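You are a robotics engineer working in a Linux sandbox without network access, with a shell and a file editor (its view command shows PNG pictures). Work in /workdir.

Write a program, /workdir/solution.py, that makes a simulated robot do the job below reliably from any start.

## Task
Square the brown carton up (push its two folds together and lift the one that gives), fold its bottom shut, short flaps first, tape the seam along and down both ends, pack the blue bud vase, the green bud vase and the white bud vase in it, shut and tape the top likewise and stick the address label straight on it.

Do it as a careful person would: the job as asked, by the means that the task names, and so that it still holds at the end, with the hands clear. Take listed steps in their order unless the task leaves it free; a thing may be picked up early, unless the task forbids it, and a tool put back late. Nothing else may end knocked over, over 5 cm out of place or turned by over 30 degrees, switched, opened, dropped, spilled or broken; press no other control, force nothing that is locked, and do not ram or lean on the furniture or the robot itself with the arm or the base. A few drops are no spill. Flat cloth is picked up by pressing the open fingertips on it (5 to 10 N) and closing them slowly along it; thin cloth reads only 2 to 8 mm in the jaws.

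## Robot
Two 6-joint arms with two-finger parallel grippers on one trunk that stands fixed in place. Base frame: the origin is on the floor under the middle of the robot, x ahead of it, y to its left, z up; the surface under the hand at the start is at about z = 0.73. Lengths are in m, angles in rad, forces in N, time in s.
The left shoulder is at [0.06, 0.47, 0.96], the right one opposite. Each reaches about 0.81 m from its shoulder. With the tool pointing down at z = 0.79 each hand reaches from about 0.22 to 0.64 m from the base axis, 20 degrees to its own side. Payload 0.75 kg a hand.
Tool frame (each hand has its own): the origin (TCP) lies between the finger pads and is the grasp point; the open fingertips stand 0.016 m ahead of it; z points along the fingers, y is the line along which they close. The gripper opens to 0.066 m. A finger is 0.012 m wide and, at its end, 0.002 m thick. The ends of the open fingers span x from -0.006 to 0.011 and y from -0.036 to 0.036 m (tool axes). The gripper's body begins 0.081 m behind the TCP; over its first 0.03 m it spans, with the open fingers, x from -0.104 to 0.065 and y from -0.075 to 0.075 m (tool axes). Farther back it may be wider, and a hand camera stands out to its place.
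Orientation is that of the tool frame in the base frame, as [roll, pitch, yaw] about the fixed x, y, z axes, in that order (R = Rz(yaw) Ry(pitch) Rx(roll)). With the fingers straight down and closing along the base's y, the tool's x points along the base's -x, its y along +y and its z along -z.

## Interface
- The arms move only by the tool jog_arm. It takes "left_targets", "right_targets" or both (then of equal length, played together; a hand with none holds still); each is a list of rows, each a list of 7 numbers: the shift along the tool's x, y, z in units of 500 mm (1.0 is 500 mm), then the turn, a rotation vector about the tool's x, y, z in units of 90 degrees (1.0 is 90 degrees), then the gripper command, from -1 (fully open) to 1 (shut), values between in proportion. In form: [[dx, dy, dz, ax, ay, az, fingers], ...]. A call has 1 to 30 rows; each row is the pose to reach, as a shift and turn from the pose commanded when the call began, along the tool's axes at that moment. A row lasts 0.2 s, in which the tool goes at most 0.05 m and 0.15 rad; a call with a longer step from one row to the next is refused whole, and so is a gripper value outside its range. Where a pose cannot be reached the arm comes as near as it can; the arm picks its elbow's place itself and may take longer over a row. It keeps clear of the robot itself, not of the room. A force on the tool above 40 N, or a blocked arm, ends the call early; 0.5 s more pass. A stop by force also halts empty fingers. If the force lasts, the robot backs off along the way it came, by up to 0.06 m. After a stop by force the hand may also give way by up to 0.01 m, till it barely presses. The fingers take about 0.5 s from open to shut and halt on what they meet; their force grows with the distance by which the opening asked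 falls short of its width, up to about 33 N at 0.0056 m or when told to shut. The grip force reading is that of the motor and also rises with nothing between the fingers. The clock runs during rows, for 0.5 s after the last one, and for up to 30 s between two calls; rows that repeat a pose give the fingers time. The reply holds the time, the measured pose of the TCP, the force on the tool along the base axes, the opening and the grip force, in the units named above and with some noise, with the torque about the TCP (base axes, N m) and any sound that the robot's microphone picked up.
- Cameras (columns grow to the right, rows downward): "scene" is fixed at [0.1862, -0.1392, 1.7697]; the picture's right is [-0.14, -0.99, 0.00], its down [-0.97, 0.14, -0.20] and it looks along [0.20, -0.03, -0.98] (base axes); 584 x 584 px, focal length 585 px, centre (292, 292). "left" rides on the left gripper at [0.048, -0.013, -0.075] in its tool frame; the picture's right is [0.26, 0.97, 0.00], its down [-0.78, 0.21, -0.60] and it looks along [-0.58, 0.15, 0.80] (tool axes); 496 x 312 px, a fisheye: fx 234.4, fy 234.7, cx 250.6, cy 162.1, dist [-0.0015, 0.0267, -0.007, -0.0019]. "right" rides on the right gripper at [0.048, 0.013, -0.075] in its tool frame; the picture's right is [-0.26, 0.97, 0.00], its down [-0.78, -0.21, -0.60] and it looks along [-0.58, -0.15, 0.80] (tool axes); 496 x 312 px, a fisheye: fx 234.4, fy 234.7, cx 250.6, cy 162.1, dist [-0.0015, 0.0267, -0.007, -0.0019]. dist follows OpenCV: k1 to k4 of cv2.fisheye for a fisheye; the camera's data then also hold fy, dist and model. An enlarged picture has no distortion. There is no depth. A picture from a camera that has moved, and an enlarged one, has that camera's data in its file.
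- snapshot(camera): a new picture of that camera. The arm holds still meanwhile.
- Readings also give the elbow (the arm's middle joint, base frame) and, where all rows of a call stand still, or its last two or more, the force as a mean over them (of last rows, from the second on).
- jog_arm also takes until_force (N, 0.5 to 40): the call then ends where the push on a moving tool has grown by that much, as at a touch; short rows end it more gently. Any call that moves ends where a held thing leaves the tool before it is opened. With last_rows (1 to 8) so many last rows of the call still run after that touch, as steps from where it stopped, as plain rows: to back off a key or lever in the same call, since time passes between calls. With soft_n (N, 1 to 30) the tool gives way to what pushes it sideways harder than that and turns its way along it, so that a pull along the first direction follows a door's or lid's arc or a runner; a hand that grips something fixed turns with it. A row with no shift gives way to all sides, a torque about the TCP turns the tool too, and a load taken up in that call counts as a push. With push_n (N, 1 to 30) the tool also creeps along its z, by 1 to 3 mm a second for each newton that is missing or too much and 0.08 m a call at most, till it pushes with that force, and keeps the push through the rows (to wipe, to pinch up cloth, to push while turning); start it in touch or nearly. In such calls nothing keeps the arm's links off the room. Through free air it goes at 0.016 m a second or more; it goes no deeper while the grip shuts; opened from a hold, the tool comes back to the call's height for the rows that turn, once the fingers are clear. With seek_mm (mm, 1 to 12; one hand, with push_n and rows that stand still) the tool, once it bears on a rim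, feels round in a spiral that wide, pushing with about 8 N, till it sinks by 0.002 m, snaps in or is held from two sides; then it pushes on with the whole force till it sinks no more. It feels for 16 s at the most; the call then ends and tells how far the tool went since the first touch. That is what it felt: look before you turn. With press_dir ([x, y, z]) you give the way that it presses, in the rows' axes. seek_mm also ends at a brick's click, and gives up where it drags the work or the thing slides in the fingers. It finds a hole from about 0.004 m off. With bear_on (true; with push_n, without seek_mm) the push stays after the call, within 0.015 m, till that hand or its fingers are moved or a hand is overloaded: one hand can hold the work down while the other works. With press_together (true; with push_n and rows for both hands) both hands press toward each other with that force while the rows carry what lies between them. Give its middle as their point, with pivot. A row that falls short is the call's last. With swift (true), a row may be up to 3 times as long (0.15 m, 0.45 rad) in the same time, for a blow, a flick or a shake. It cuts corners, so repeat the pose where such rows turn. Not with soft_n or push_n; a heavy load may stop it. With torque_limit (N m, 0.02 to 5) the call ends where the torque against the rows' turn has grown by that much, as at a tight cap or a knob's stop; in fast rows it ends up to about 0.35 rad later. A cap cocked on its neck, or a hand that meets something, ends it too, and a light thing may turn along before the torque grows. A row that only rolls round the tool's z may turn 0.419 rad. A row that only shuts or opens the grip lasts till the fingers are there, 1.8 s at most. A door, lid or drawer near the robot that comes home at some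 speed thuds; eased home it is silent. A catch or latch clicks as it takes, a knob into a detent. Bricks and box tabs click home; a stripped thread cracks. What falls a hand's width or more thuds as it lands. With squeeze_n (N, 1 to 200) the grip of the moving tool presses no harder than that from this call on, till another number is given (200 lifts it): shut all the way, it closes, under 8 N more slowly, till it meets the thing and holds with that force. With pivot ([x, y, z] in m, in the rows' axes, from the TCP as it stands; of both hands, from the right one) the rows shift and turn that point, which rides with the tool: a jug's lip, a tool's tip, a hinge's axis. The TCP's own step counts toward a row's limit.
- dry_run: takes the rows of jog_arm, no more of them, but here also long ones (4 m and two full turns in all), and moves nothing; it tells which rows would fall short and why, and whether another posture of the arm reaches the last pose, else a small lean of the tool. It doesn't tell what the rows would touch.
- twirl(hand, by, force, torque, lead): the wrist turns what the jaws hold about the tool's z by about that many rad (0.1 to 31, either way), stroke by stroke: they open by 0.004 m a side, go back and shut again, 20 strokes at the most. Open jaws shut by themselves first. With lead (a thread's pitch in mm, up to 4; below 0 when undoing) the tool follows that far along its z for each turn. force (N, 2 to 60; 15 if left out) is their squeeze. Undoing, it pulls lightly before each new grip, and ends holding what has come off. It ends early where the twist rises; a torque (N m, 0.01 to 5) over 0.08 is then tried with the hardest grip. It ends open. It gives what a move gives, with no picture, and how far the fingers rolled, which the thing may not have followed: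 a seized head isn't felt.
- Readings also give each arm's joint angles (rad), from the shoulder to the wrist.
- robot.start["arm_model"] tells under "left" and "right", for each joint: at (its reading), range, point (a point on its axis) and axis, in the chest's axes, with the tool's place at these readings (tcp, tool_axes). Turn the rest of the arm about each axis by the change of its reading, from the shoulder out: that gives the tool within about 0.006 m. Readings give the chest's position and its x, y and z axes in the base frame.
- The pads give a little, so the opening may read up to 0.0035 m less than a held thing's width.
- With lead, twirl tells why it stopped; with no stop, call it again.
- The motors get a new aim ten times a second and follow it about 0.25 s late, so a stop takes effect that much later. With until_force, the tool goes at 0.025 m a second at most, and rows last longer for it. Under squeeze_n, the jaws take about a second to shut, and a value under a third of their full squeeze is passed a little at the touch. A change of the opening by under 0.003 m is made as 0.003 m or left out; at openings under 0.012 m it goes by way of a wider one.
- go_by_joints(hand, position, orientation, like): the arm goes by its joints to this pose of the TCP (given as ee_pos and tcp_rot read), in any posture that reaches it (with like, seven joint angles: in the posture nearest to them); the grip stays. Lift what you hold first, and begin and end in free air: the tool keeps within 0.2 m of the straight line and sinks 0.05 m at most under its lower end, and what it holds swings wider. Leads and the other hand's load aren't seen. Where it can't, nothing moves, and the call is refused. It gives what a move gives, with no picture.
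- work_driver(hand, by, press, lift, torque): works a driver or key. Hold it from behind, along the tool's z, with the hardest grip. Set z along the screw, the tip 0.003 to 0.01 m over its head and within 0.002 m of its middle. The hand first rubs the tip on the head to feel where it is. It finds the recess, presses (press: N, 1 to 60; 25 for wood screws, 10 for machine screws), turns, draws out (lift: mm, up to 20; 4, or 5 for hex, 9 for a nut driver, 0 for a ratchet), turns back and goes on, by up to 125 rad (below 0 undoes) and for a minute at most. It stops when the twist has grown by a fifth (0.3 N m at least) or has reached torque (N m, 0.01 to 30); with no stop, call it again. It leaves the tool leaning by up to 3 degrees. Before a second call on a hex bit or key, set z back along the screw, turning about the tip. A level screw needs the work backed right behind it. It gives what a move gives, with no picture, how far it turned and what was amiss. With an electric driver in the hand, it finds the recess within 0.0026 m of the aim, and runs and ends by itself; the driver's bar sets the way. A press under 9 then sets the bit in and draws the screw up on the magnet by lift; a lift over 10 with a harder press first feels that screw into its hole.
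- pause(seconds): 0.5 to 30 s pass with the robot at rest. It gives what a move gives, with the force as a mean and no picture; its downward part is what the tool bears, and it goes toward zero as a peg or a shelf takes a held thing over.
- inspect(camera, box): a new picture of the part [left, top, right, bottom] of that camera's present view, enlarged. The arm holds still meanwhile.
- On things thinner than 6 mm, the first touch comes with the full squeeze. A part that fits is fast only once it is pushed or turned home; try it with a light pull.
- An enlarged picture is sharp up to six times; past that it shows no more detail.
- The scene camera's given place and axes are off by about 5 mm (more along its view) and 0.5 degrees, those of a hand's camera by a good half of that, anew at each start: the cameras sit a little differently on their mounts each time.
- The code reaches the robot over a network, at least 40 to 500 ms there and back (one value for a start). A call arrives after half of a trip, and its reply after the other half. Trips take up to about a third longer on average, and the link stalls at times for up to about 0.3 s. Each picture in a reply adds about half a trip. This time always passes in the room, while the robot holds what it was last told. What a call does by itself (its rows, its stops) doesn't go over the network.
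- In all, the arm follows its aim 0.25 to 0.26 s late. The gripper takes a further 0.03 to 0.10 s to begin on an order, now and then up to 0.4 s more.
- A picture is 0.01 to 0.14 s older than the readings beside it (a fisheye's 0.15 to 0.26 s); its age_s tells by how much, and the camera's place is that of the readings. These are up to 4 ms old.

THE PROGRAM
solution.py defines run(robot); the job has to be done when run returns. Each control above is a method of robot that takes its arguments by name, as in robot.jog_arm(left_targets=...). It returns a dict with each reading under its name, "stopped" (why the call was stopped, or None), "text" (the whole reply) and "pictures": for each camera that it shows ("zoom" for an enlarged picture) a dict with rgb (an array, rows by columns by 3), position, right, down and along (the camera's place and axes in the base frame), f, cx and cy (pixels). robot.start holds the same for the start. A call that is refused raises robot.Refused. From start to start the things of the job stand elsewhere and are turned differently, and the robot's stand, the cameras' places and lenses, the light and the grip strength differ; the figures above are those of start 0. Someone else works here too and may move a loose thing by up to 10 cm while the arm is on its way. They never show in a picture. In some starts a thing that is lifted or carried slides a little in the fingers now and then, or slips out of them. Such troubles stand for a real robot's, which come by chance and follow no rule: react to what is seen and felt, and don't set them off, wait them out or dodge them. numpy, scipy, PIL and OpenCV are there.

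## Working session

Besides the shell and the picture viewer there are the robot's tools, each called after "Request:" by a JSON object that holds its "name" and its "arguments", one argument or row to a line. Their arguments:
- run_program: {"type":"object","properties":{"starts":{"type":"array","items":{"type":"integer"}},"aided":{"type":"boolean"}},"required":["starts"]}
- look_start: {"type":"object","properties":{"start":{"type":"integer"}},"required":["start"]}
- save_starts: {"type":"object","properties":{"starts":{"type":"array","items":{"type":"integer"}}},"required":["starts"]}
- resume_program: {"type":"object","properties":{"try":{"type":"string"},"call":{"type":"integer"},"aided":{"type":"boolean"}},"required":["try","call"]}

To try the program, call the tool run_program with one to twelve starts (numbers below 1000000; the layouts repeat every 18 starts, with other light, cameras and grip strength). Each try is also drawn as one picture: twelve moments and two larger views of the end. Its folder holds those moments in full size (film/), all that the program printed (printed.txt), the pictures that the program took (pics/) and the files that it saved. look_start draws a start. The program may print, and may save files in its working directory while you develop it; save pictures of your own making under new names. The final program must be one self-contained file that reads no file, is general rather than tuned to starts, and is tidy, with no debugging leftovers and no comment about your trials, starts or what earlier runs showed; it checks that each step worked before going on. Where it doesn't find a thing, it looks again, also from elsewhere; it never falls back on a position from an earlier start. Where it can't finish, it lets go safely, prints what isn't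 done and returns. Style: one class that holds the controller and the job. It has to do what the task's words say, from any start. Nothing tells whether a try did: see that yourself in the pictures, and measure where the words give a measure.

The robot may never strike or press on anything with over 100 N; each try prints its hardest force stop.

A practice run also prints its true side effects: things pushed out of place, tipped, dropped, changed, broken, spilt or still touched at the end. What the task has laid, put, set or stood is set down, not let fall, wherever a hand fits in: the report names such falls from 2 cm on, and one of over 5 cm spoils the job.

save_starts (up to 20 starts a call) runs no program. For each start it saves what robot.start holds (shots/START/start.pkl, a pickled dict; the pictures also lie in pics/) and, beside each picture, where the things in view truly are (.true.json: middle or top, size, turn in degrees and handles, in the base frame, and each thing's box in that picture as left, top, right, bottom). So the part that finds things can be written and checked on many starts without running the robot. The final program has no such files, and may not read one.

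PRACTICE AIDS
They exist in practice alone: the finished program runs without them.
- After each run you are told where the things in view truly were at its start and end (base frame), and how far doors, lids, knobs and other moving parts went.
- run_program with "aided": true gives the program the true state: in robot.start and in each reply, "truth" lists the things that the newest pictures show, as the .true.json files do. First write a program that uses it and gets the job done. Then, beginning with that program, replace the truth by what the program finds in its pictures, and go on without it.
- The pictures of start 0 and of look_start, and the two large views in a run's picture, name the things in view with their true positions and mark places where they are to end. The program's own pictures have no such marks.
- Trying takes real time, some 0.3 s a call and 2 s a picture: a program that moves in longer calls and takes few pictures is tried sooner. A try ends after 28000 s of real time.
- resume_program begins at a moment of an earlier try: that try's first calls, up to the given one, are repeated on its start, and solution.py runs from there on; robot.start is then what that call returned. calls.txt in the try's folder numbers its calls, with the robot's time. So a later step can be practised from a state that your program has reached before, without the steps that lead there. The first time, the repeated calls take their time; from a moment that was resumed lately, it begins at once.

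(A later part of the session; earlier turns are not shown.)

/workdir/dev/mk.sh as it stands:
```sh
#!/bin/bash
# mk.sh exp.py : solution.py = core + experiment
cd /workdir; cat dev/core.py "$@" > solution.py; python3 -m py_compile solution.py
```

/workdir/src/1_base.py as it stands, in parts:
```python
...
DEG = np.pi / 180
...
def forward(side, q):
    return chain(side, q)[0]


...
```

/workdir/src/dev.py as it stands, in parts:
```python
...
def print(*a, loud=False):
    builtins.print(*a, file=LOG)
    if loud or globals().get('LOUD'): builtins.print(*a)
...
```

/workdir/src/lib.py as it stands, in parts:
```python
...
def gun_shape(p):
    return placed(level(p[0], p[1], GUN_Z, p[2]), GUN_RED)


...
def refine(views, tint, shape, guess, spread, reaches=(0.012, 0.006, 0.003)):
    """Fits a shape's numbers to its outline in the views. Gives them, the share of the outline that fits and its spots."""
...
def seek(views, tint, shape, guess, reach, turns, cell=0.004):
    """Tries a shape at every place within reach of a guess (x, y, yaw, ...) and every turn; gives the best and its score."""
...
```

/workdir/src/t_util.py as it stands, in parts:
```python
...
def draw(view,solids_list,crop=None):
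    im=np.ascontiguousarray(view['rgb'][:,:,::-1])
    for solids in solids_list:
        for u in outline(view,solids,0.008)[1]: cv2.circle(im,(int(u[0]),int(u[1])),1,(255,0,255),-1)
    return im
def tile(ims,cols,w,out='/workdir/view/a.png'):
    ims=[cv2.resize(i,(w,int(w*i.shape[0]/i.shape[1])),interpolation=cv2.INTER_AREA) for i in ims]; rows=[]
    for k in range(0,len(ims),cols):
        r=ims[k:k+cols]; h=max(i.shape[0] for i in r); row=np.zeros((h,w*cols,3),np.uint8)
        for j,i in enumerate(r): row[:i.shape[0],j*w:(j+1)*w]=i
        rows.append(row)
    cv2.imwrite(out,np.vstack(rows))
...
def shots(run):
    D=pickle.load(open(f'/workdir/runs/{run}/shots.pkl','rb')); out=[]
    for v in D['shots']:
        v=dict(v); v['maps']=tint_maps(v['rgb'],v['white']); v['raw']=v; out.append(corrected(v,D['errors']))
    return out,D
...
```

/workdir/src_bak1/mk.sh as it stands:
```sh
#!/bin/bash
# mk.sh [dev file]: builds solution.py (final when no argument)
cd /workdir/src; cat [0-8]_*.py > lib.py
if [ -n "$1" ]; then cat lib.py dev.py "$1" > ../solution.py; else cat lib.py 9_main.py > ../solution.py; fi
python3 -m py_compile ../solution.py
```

View /workdir/view/a.png

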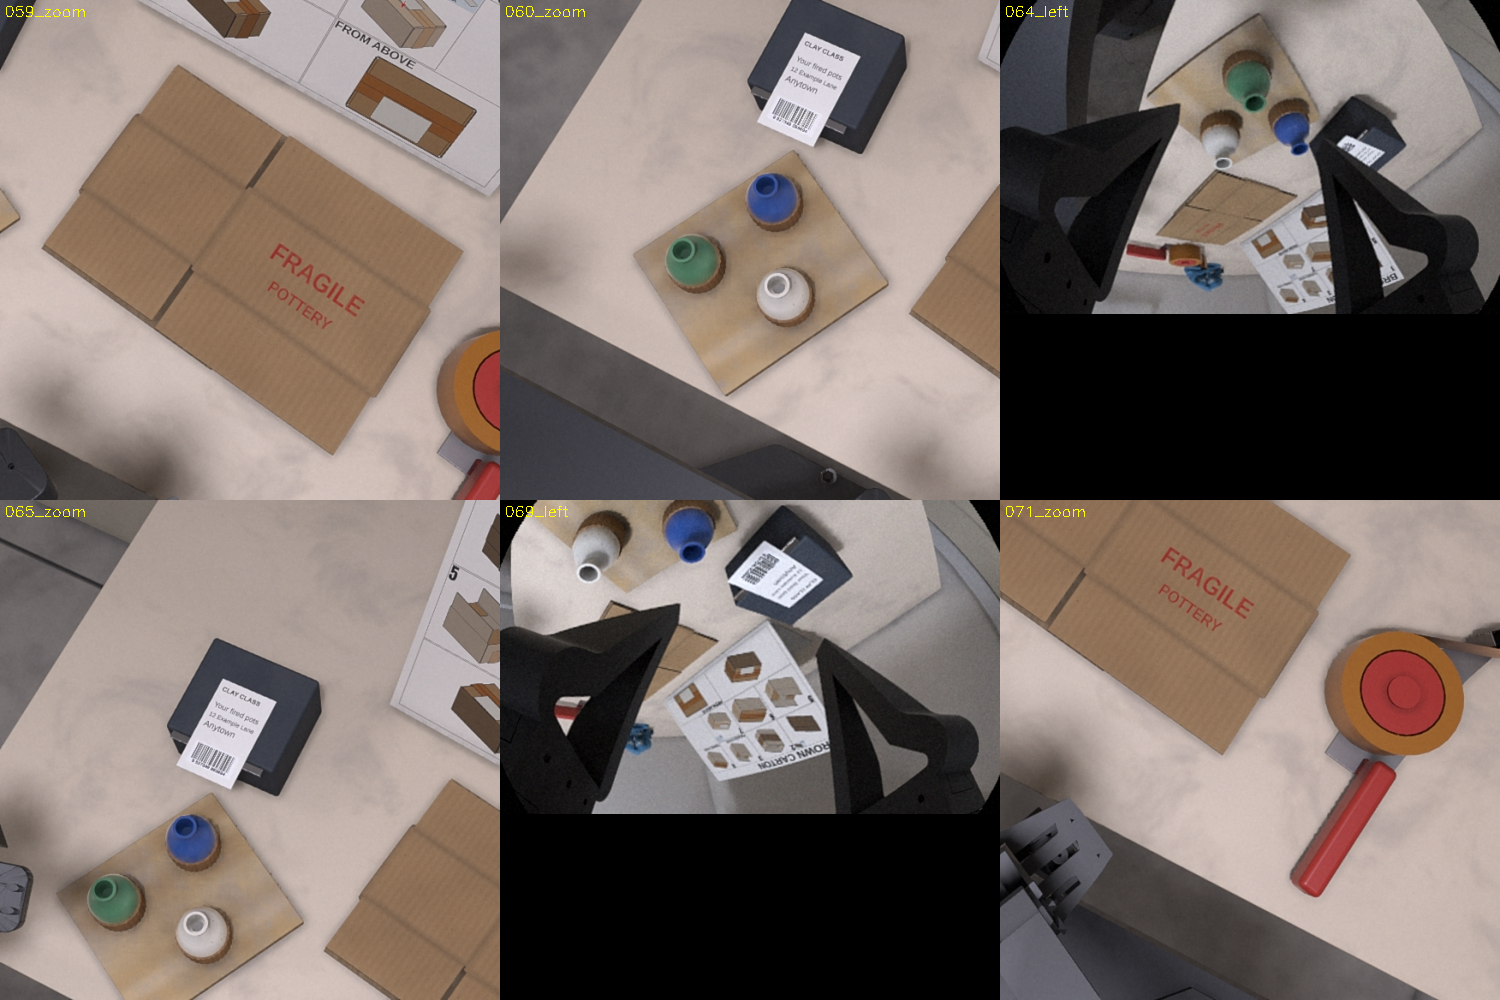

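```bash
cd /workdir/src; cat > t19.py <<'E'
from t_util import *
S,D=shots('088_start2004')
V=[v for v in S if 54<v['call']<68 or 120<v['call']<135]
print([(v['camera'],v['call']) for v in V])
def fit(views):
    gun, score = seek(views, 'red', gun_shape, [0.56, -0.62, 0], 0.22, np.arange(-60, 61, 4) * DEG)
    gun, share, hits = refine(views, 'red', gun_shape, gun, [0.02, 0.02, 0.1]); print(gun,score,share,hits); return gun
V1=[v for v in V if v['call']<68 and v['call']>=56]
for k in range(1,len(V1)): g=fit(V1[:k])
tile([draw(v,[gun_shape(g)]) for v in V1[:4]],4,400)
for l in D['log']:
    if l[0]=='right' and l[5].startswith('look') and l[1]=='joints': last=globals().setdefault('L',[]); L.append(l)
for l in L[7:14]: print(l[2],l[3][0],forward('right',l[2])[:3,3],l[4][:3])
E
python3 t19.py
```

```text
[('left', 55), ('scene', 57), ('right', 60), ('right', 63), ('scene', 67), ('scene', 121), ('left', 124), ('scene', 126), ('right', 129), ('right', 132), ('scene', 133)]
[ 0.558 -0.586 -0.191] 0.6744720935821533 0.7441860465116279 64
[ 0.562 -0.583 -0.156] 0.6580043435096741 0.5433526011560693 94
[ 0.56  -0.585 -0.184] 0.6112887859344482 0.5076923076923077 132
[ 1.105 -0.332  2.119 -0.005  1.365 -0.002] [ 1.1   -0.338  2.121 -0.     1.359 -0.   ] [ 0.173 -0.248  0.999] [ 6.  10.7  2.3]
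[ 0.457 -0.269  2.26  -0.55   1.354  0.419] [ 0.461 -0.282  2.263 -0.555  1.349  0.423] [ 0.305 -0.463  0.973] [1.5 2.  6.4]
[-1.087  0.164  1.833  0.489  1.34  -2.768] [-1.091  0.169  1.835  0.488  1.348 -2.781] [ 0.304 -0.739  0.947] [-5.8 11.8 -1.6]
[-0.972  0.18   1.714  0.511  1.368  0.635] [-0.961  0.222  1.666  0.499  1.387  2.884] [ 0.354 -0.731  0.975] [ 3.4 -5.   5.6]
[-1.089  0.176  1.815  0.492  1.344 -2.77 ] [-1.091  0.169  1.835  0.488  1.348 -2.781] [ 0.307 -0.743  0.948] [ 2.4 -3.2  2.8]
```

View /workdir/view/a.png

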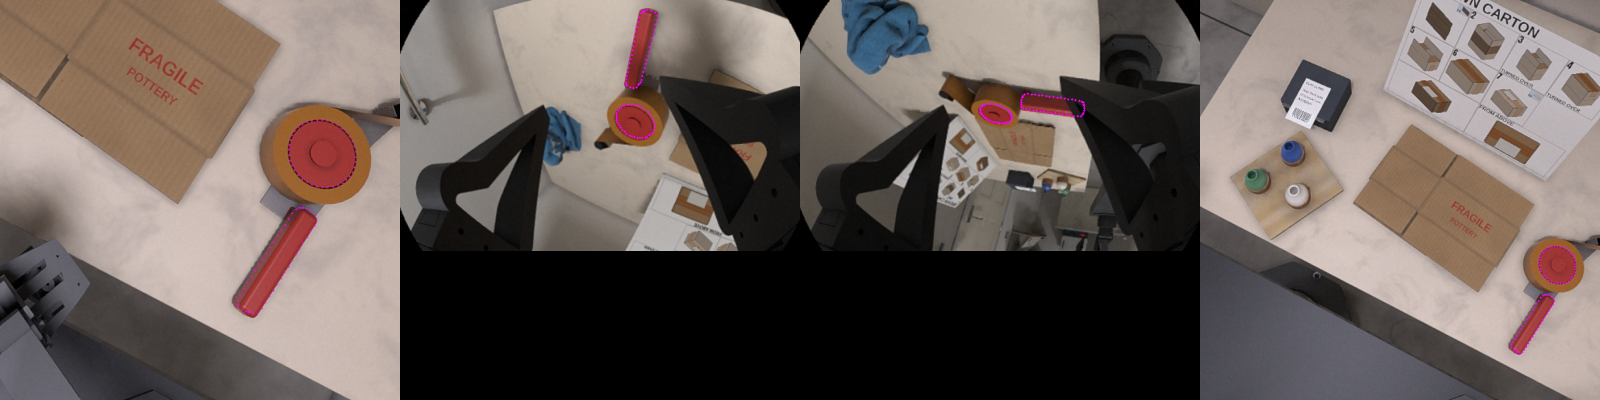

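```bash
cd /workdir; ls; wc -l src/*.py; cat mk.sh src/mk.sh 2>/dev/null
```

```text
__pycache__
dev
pics
runs
shots
solution.py
src
src_bak1
start0
view
   269 src/1_base.py
   127 src/2_models.py
   198 src/3_vision.py
    45 src/4_calibration.py
   316 src/5_moves.py
   262 src/6_control.py
   139 src/7_find.py
   496 src/8_stages.py
   114 src/9_job.py
   136 src/dev.py
  1966 src/lib.py
     3 src/main.py
     9 src/t1.py
     6 src/t10.py
    14 src/t11.py
    11 src/t12.py
    20 src/t13.py
    31 src/t14.py
    13 src/t15.py
    23 src/t16.py
    10 src/t17.py
     7 src/t18.py
    13 src/t19.py
    14 src/t2.py
    15 src/t3.py
    15 src/t4.py
    19 src/t5.py
    13 src/t6.py
     5 src/t7.py
    29 src/t8.py
     7 src/t9.py
    30 src/t_util.py
  4375 total
#!/bin/bash
# mk.sh [dev file]: builds solution.py (final when no argument)
cd /workdir/src; cat [0-9]_*.py > lib.py
if [ -n "$1" ]; then cat lib.py dev.py "$1" > ../solution.py; else cat lib.py main.py | grep -v '# dev$' > ../solution.py; fi
python3 -m py_compile ../solution.py
```

```bash
cd /workdir/src; cat 1_base.py 2_models.py
```

```text
"""Squares a flat carton, shuts and tapes its bottom, packs three vases, shuts and tapes its top and labels it.

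The carton's frame has its origin in the middle of the carton, x along the seam toward the near end,
y toward the front wall (the right arm's side) and z along the tube.
"""
import itertools
import re
from collections import namedtuple
from functools import partial

import cv2
import numpy as np
from scipy.optimize import least_squares
from scipy.spatial.transform import Rotation

DEG = np.pi / 180
X, Y, Z = np.eye(3)
SIDES = ('left', 'right')
TABLE = 0.73

# Arms
SIGN = {'left': -1.0, 'right': 1.0}
SHOULDER = {'left': np.array([0.06, 0.47, 0.96]), 'right': np.array([0.06, -0.47, 0.96])}
UPPER_ARM, ELBOW_BEND, FOREARM, HAND = 0.30594, 0.1962, 0.3, 0.1997
JOINT_LOW = np.array([-3.054, -1.815, 0.035, -3.054, -1.8326, -3.054])
JOINT_HIGH = np.array([3.054, 1.2217, 3.1067, 3.054, 2.199, 3.054])
JOINT_FRICTION = np.array([0.0025, 0.018, 0.008, 0.0035, 0.004, 0.0035])
JOINT_STIFFNESS = np.array([140.0, 265, 227, 50, 50, 15])
TIP, WIDE = 0.016, 0.066

# Carton: half of its inner length and width, half heights at the long and short hinges, flap and card
HALF_L, HALF_W, LONG_H, SHORT_H, FLAP, CARD = 0.1, 0.065, 0.048, 0.0445, 0.066, 0.0035
FLAT_SKEW = 2 * DEG


# ---------------------------------------------------------------- geometry

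def spin(axis, angle):
    """Rotation about a base axis; an array of angles gives an array of rotations."""
    i, j = (axis + 1) % 3, (axis + 2) % 3
    R = np.zeros(np.shape(angle) + (3, 3))
    R[..., axis, axis] = 1
    R[..., i, i] = R[..., j, j] = np.cos(angle)
    R[..., j, i] = np.sin(angle)
    R[..., i, j] = -R[..., j, i]
    return R


def pose(position, R=np.eye(3)):
    T = np.zeros(np.shape(R)[:-2] + (4, 4))
    T[..., :3, :3], T[..., :3, 3], T[..., 3, 3] = R, position, 1
    return T


def level(x, y, z, yaw):
    return pose([x, y, z], spin(2, yaw))


def inverse(T):
    return pose(-T[:3, :3].T @ T[:3, 3], T[:3, :3].T)


def apply(T, points):
    """Points given in the frame T (or in each of an array of frames), in the frame that T is given in."""
    points = np.asarray(points, float)
    if T.ndim == 2:
        return points @ T[:3, :3].T + T[:3, 3]
    return points @ T[:, :3, :3].transpose(0, 2, 1) + T[:, None, :3, 3]


def shifted(T, offset):
    return pose(T[:3, 3] + offset, T[:3, :3])


def split(waypoint):
    """Pose and push of a waypoint, which is a pose alone or a pose with a force to push with."""
    return waypoint if isinstance(waypoint, tuple) else (waypoint, np.zeros(3))


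def carry(T, waypoints):
    """Waypoints given in the frame T, in the frame that T is given in."""
    return [(T @ place, T[:3, :3] @ push) for place, push in map(split, waypoints)]


def raised(waypoint, height):
    return shifted(split(waypoint)[0], height * Z)


def twist(vector):
    """The pose for a shift and a rotation vector."""
    return pose(vector[:3], Rotation.from_rotvec(vector[3:]).as_matrix())


def rotation_vector(R):
    return Rotation.from_matrix(R).as_rotvec()


def norm(v):
    return np.linalg.norm(v, axis=-1)


def unit(v):
    return np.asarray(v, float) / (norm(v)[..., None] + 1e-12)


def wrap(angle):
    return (angle + np.pi) % (2 * np.pi) - np.pi


def bearing(v):
    return np.arctan2(v[1], v[0])


def toward(heading):
    return np.array([np.cos(heading), np.sin(heading), 0.0])


def apart(A, B):
    """Distance and angle between two poses."""
    return norm(A[:3, 3] - B[:3, 3]), np.arccos(np.clip((np.sum(A[:3, :3] * B[:3, :3]) - 1) / 2, -1, 1))


def between(A, B, count):
    """So many poses on the straight way from A to B, B being the last."""
    parts = np.arange(1, count + 1)[:, None] / count
    turns = Rotation.from_rotvec(parts * rotation_vector(A[:3, :3].T @ B[:3, :3])).as_matrix()
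    return list(pose(A[:3, 3] + parts * (B[:3, 3] - A[:3, 3]), A[:3, :3] @ turns))


def tool(heading, pitch, roll=0.0):
    """Orientation of a tool that points toward a heading, pitch degrees below level; at roll 0 its camera is under it."""
    return spin(2, heading) @ spin(1, (90 + pitch) * DEG) @ spin(2, roll * DEG)


def tip_at(point, R, x=0.003, y=0.0):
    """Tool pose that brings the spot (x, y) of the fingers' end to a point."""
    return pose(np.asarray(point) - R @ [x, y, TIP], R)


def tip_of(T, x=0.003, y=0.0):
    return apply(T, [x, y, TIP])


# ---------------------------------------------------------------- kinematics

def chain(side, q):
    """Tool pose, elbow, wrist and joint axes of a posture, or of an array of postures."""
    s, q = SIGN[side], np.asarray(q).T
    waist = spin(2, s * q[0])
    elbow = SHOULDER[side] + (waist @ spin(1, q[1] + ELBOW_BEND))[..., 2] * UPPER_ARM
    fore = waist @ spin(1, q[1] + q[2])
    wrist = elbow + fore[..., 2] * FOREARM
    rolled = fore @ spin(2, s * q[3])
    R = rolled @ spin(1, q[4]) @ spin(2, s * q[5])
    axes = [s * waist[..., 2], waist[..., 1], waist[..., 1], s * fore[..., 2], rolled[..., 1], s * R[..., 2]]
    return pose(wrist + R[..., 2] * HAND, R), elbow, wrist, np.array(axes)


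def forward(side, q):
    return chain(side, q)[0]


def postures(side, T):
    """The joint angles that give a tool pose: with the wrist bent either way, or none."""
    wrist = T[:3, 3] - HAND * T[:3, 2] - SHOULDER[side]
    cosine = (wrist @ wrist - UPPER_ARM ** 2 - FOREARM ** 2) / (2 * UPPER_ARM * FOREARM)
    if abs(cosine) > 0.975:
        return []
    s, waist, bend = SIGN[side], bearing(wrist), np.arccos(cosine)
    shoulder = (np.arctan2(norm(wrist[:2]), wrist[2]) - ELBOW_BEND
                - np.arctan2(FOREARM * np.sin(bend), UPPER_ARM + FOREARM * cosine))
    M = (spin(2, waist) @ spin(1, shoulder + bend + ELBOW_BEND)).T @ T[:3, :3]
    a, b, c = np.arctan2(M[1, 2], M[0, 2]), np.arccos(np.clip(M[2, 2], -1, 1)), np.arctan2(M[2, 1], -M[2, 0])
    arm = [s * waist, shoulder, bend + ELBOW_BEND]
    return [np.array(arm + [s * a, b, s * c]), np.array(arm + [s * wrap(a + np.pi), -b, s * wrap(c + np.pi)])]


def give(side, q, force, load):
    """How far the soft joints yield to the arm's weight, to a push with that force and to a load (mass, centre)."""
    T, elbow, wrist, axes = chain(side, q)
    pivots = np.array([SHOULDER[side], SHOULDER[side], elbow, wrist, wrist, wrist])
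    upper, fore, hand = elbow - SHOULDER[side], wrist - elbow, T[:3, 3] - wrist
    arms = np.array([0 * Z, 0.068 * upper + 0.034 * fore + 0.035 * hand, 0.02 * fore + 0.008 * hand,
                     0.055 * hand, 0.04 * hand, 0 * Z])
    moments = np.cross(T[:3, 3] - pivots, force) + np.cross(apply(T, load[1]) - pivots, 9.81 * load[0] * Z)
    return np.sum(axes * (np.cross(arms, Z) + moments / JOINT_STIFFNESS[:, None]), axis=1)


def grid(*ranges):
    return np.array(list(itertools.product(*ranges)), float)


def hand_points(side, opening):
    """Points on the outside of a hand, in its tool frame."""
    half = 500 * opening
    fingers = [grid((back, 0, front), (-y - half, -half, half, y + half), [z])
               for back, front, y, z in ((-1, 7, 2, 16), (-10, 12, 10, 0), (-19, 19, 24, -24), (-28, 28, 32, -50))]
    rail = [grid((-20, 0, 20), (-76, -52, 52, 76), (-70, -98)), grid((-40, 30), (-26, 0, 26), (-70, -98))]
    camera = grid((42, 65), (4 * SIGN[side], 24 * SIGN[side]), (-68, -92))
    housing = grid((-112, -92, -72, -50), (-28, 0, 28), (-94, -134))
    wrist = grid((-32, 0, 32), (-32, 0, 32), (-134, -165, -200, -230))
    return np.vstack(fingers + rail + [camera, housing, wrist]) / 1000


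HAND_BALLS = np.array([[0, 0, -0.025], [0, -0.045, -0.085], [0, 0.045, -0.085], [-0.08, 0, -0.114],
                       [0.053, 0, -0.08], [0, 0, -0.14], [0, 0, -0.2]])
BALL_RADII = np.array([0.045, 0.045, 0.045, 0.047, 0.03, 0.05, 0.05] + [0.05] * 5 + [0.06] * 4)


def arm_balls(side, q):
    """Centres of the balls that cover an arm, for an array of postures."""
    T, elbow, wrist, _ = chain(side, q)
    fore = [wrist + (elbow - wrist) * part for part in (0.2, 0.4, 0.6, 0.8, 1.0)]
    upper = [elbow + (SHOULDER[side] - elbow) * part for part in (0.25, 0.5, 0.75, 1.0)]
    return np.concatenate([apply(T, HAND_BALLS), np.stack(fore + upper, axis=1)], axis=1)


def block_distance(block, points):
    """Distance of points from a block (pose, half sizes, or radius and half height); negative inside it."""
    local = (points - block[0][:3, 3]) @ block[0][:3, :3]
    if len(block[1]) == 2:
        local = np.stack([norm(local[..., :2]), local[..., 2]], axis=-1)
    over = np.abs(local) - block[1]
    return norm(np.maximum(over, 0)) + np.minimum(over.max(axis=-1), 0)


def follow(side, q, poses):
    """Postures for a row of poses, each the nearest to the one before; None if a pose is out of reach."""
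    found = []
    for T in poses:
        options = postures(side, T)
        if not options:
            return None
        for option in options:
            option[3::2] = q[3::2] + wrap(option[3::2] - q[3::2])
        q = options[np.abs(np.array(options) - q).sum(axis=1).argmin()]
        found.append(q)
    return np.array(found)


def ease(qs):
    """How far (rad) postures stay from the joints' ends, from a straight arm and from a straight wrist."""
    qs = np.atleast_2d(qs)
    flipped = np.ptp(np.sign(qs[:, 4])) > 0
    return min((qs - JOINT_LOW).min(), (JOINT_HIGH - qs).min(), qs[:, 2].min() - 0.55,
               -0.1 if flipped else np.abs(qs[:, 4]).min() - 0.08)


def easiest(side, waypoints):
    """The postures that take an arm through waypoints with the most ease; None if there are none."""
    poses = [split(waypoint)[0] for waypoint in waypoints]
    ways = [follow(side, q, poses) for q in postures(side, poses[0])]
    ways = [qs for qs in ways if qs is not None]
    return max(ways, key=lambda qs: min(ease(qs), 0.3) + 0.01 * np.sign(qs[0, 4])) if ways else None


def room(side, qs, blocks, points):
    """Distance of an arm, whose hand has these points, from each block (rows) in each posture (columns)."""
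    hand, balls = apply(forward(side, qs), points), arm_balls(side, qs)[:, 6:-3]
    return np.array([np.minimum(block_distance(block, hand).min(axis=1),
                                (block_distance(block, balls) - BALL_RADII[6:-3]).min(axis=1)) for block in blocks])


def arm_gap(left, right):
    """Distance between the arms for each pair of postures."""
    spans = norm(arm_balls('left', left)[:, :, None] - arm_balls('right', right)[:, None])
    return (spans - BALL_RADII - BALL_RADII[:, None]).min(axis=(1, 2))


# ---------------------------------------------------------------- shapes of the things, each a list of convex solids

CUBE = grid((0, 1), (0, 1), (0, 1))
RING = np.array([toward(angle) for angle in np.arange(20) * np.pi / 10])
VASE_HEIGHT, VASE_RADIUS, BOARD_TOP, LABEL_Z = 0.07, 0.0265, TABLE + 0.012, TABLE + 0.075
LABEL_HALF = np.array([0.051, 0.03, 0.0001])
BOARD_HALF, FEEDER_HALF = np.array([0.095, 0.085, 0.006]), np.array([0.06, 0.06, 0.0375])
GUN_Z = TABLE + 0.029
GUN_HUB, GUN_HANDLE = np.array([-0.106, 0.06, 0.0]), np.array([-0.227, 0.033, 0.0])


def brick(centre, half):
    return np.asarray(centre) + (2 * CUBE - 1) * half


def drum(centre, *rings):
    """A round solid through the rings (radius, height)."""
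    return np.vstack([centre + RING * radius + Z * height for radius, height in rings])


def placed(T, solids):
    return [apply(T, solid) for solid in solids]


def carton(skew, upper, lower):
    """Walls and flaps in the carton's frame; the flaps' angles, inward, go near, front, far, back."""
    u, v = X * HALF_L, toward(skew) * HALF_W
    corners, solids = [u - v, u + v, v - u, -u - v, u - v], []
    for k in range(4):
        start, edge, height = corners[k], corners[k + 1] - corners[k], LONG_H if k % 2 else SHORT_H
        along = edge / np.hypot(edge[0], edge[1])
        out = np.array([along[1], -along[0], 0])
        solids.append(start - Z * height + CUBE @ [edge, 2 * height * Z, out * CARD])
        for up, angle in ((Z, upper[k]), (-Z, lower[k])):
            reach, face = up * np.cos(angle) - out * np.sin(angle), out * np.cos(angle) + up * np.sin(angle)
            hinge = start + along * 0.004 + (out - face) * CARD / 2 + up * height
            solids.append(hinge + CUBE @ [edge - along * 0.008, reach * FLAP, face * CARD])
    return solids


def lying(x, y, yaw, skew):
    """Frame of a carton that lies on a long wall; its upper flaps are those toward the robot."""
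    return pose([x, y, TABLE + CARD + HALF_W * np.sin(skew)], spin(2, yaw) @ spin(0, np.pi / 2))


FLAT_CARTON = carton(FLAT_SKEW, np.zeros(4), np.zeros(4))


def flat_shape(p):
    return placed(lying(*p, FLAT_SKEW), FLAT_CARTON)


def tube_shape(p):
    return placed(lying(*p), carton(p[3], np.zeros(4), np.zeros(4)))


def standing(p, upright):
    """Frame of a carton (x, y, yaw) that stands on its shut bottom, or else on the edges of its open top flaps."""
    return level(p[0], p[1], TABLE + LONG_H + (CARD / 2 if upright else FLAP), p[2])


def box_shape(p, upright):
    """A standing carton: x, y, yaw, skew and the angles of its four upper flaps."""
    return placed(standing(p, upright), carton(p[3], p[4:8], np.full(4, np.pi / 2 * upright)))


def board_shape(p):
    return placed(level(p[0], p[1], TABLE + BOARD_HALF[2], p[2]), [brick(0 * Z, BOARD_HALF)])


def feeder_shape(p):
    return placed(level(p[0], p[1], (TABLE + LABEL_Z) / 2, p[2]), [brick(0 * Z, FEEDER_HALF)])


def label_shape(p):
    return placed(level(p[0], p[1], LABEL_Z, p[2]), [brick(0 * Z, LABEL_HALF)])


def held_label_shape(p):
    """The free part of a label that the hand holds: place and yaw of its far end, its lean and that end's height."""
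    return placed(level(p[0], p[1], p[4], p[2]) @ pose(0 * Z, spin(1, p[3])), [brick(-0.034 * X, LABEL_HALF * [2 / 3, 1, 1])])


# The red parts of the tape gun. Its frame lies in the roller, x toward the nose, z out of the hub.
GUN_RED = [drum(GUN_HUB, (0.037, 0.0235), (0.037, 0.0245)),
           np.vstack([GUN_HANDLE + octant * ([0.0575, 0.0035, 0.009] + 0.007 * unit(CUBE[1:7])) for octant in 2 * CUBE - 1])]


def gun_shape(p):
    return placed(level(p[0], p[1], GUN_Z, p[2]), GUN_RED)


GLAZE = [drum(0 * Z, (0.0215, 0.025), (0.0232, 0.032), (0.0208, 0.042), (0.0143, 0.051), (0.008, 0.056)),
         drum(0 * Z, (0.0088, 0.056), (0.0088, 0.064)), drum(0 * Z, (0.0112, 0.0685), (0.0112, 0.07))]


def vase_shape(foot, colour):
    """The glazed part of a vase; below it is a brown sleeve. The darker the glaze, the more of its edge is lost in gloss."""
    swell = {'blue': 1.0, 'green': 1.035, 'white': 1.095}[colour]
    return [solid * [swell, swell, 1] + foot for solid in GLAZE]


def vase_blocks(foot):
    return [(pose(foot + 0.022 * Z), (VASE_RADIUS, 0.022)), (pose(foot + 0.055 * Z), (0.014, 0.015))]


def board_blocks(p):
    return [(level(p[0], p[1], TABLE + BOARD_HALF[2], p[2]), BOARD_HALF)]


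def feeder_blocks(p):
    frame = level(p[0], p[1], LABEL_Z, p[2])
    return [(frame @ pose([0.032, 0, -FEEDER_HALF[2]]), FEEDER_HALF), (frame, LABEL_HALF)]


def gun_blocks(p):
    frame = level(p[0], p[1], GUN_Z, p[2])
    return [(frame @ pose(GUN_HUB), (0.056, 0.03)), (frame @ pose([-0.22, 0.03, 0]), (0.075, 0.018, 0.03)),
            (frame @ pose([-0.03, 0.01, 0]), (0.045, 0.028, 0.03))]


def carton_blocks(solids, frame):
    """A block round the carton's solids, along the axes of a frame."""
    corners = apply(inverse(frame), np.vstack(solids))
    return [(frame @ pose((corners.min(axis=0) + corners.max(axis=0)) / 2), np.ptp(corners, axis=0) / 2)]
```

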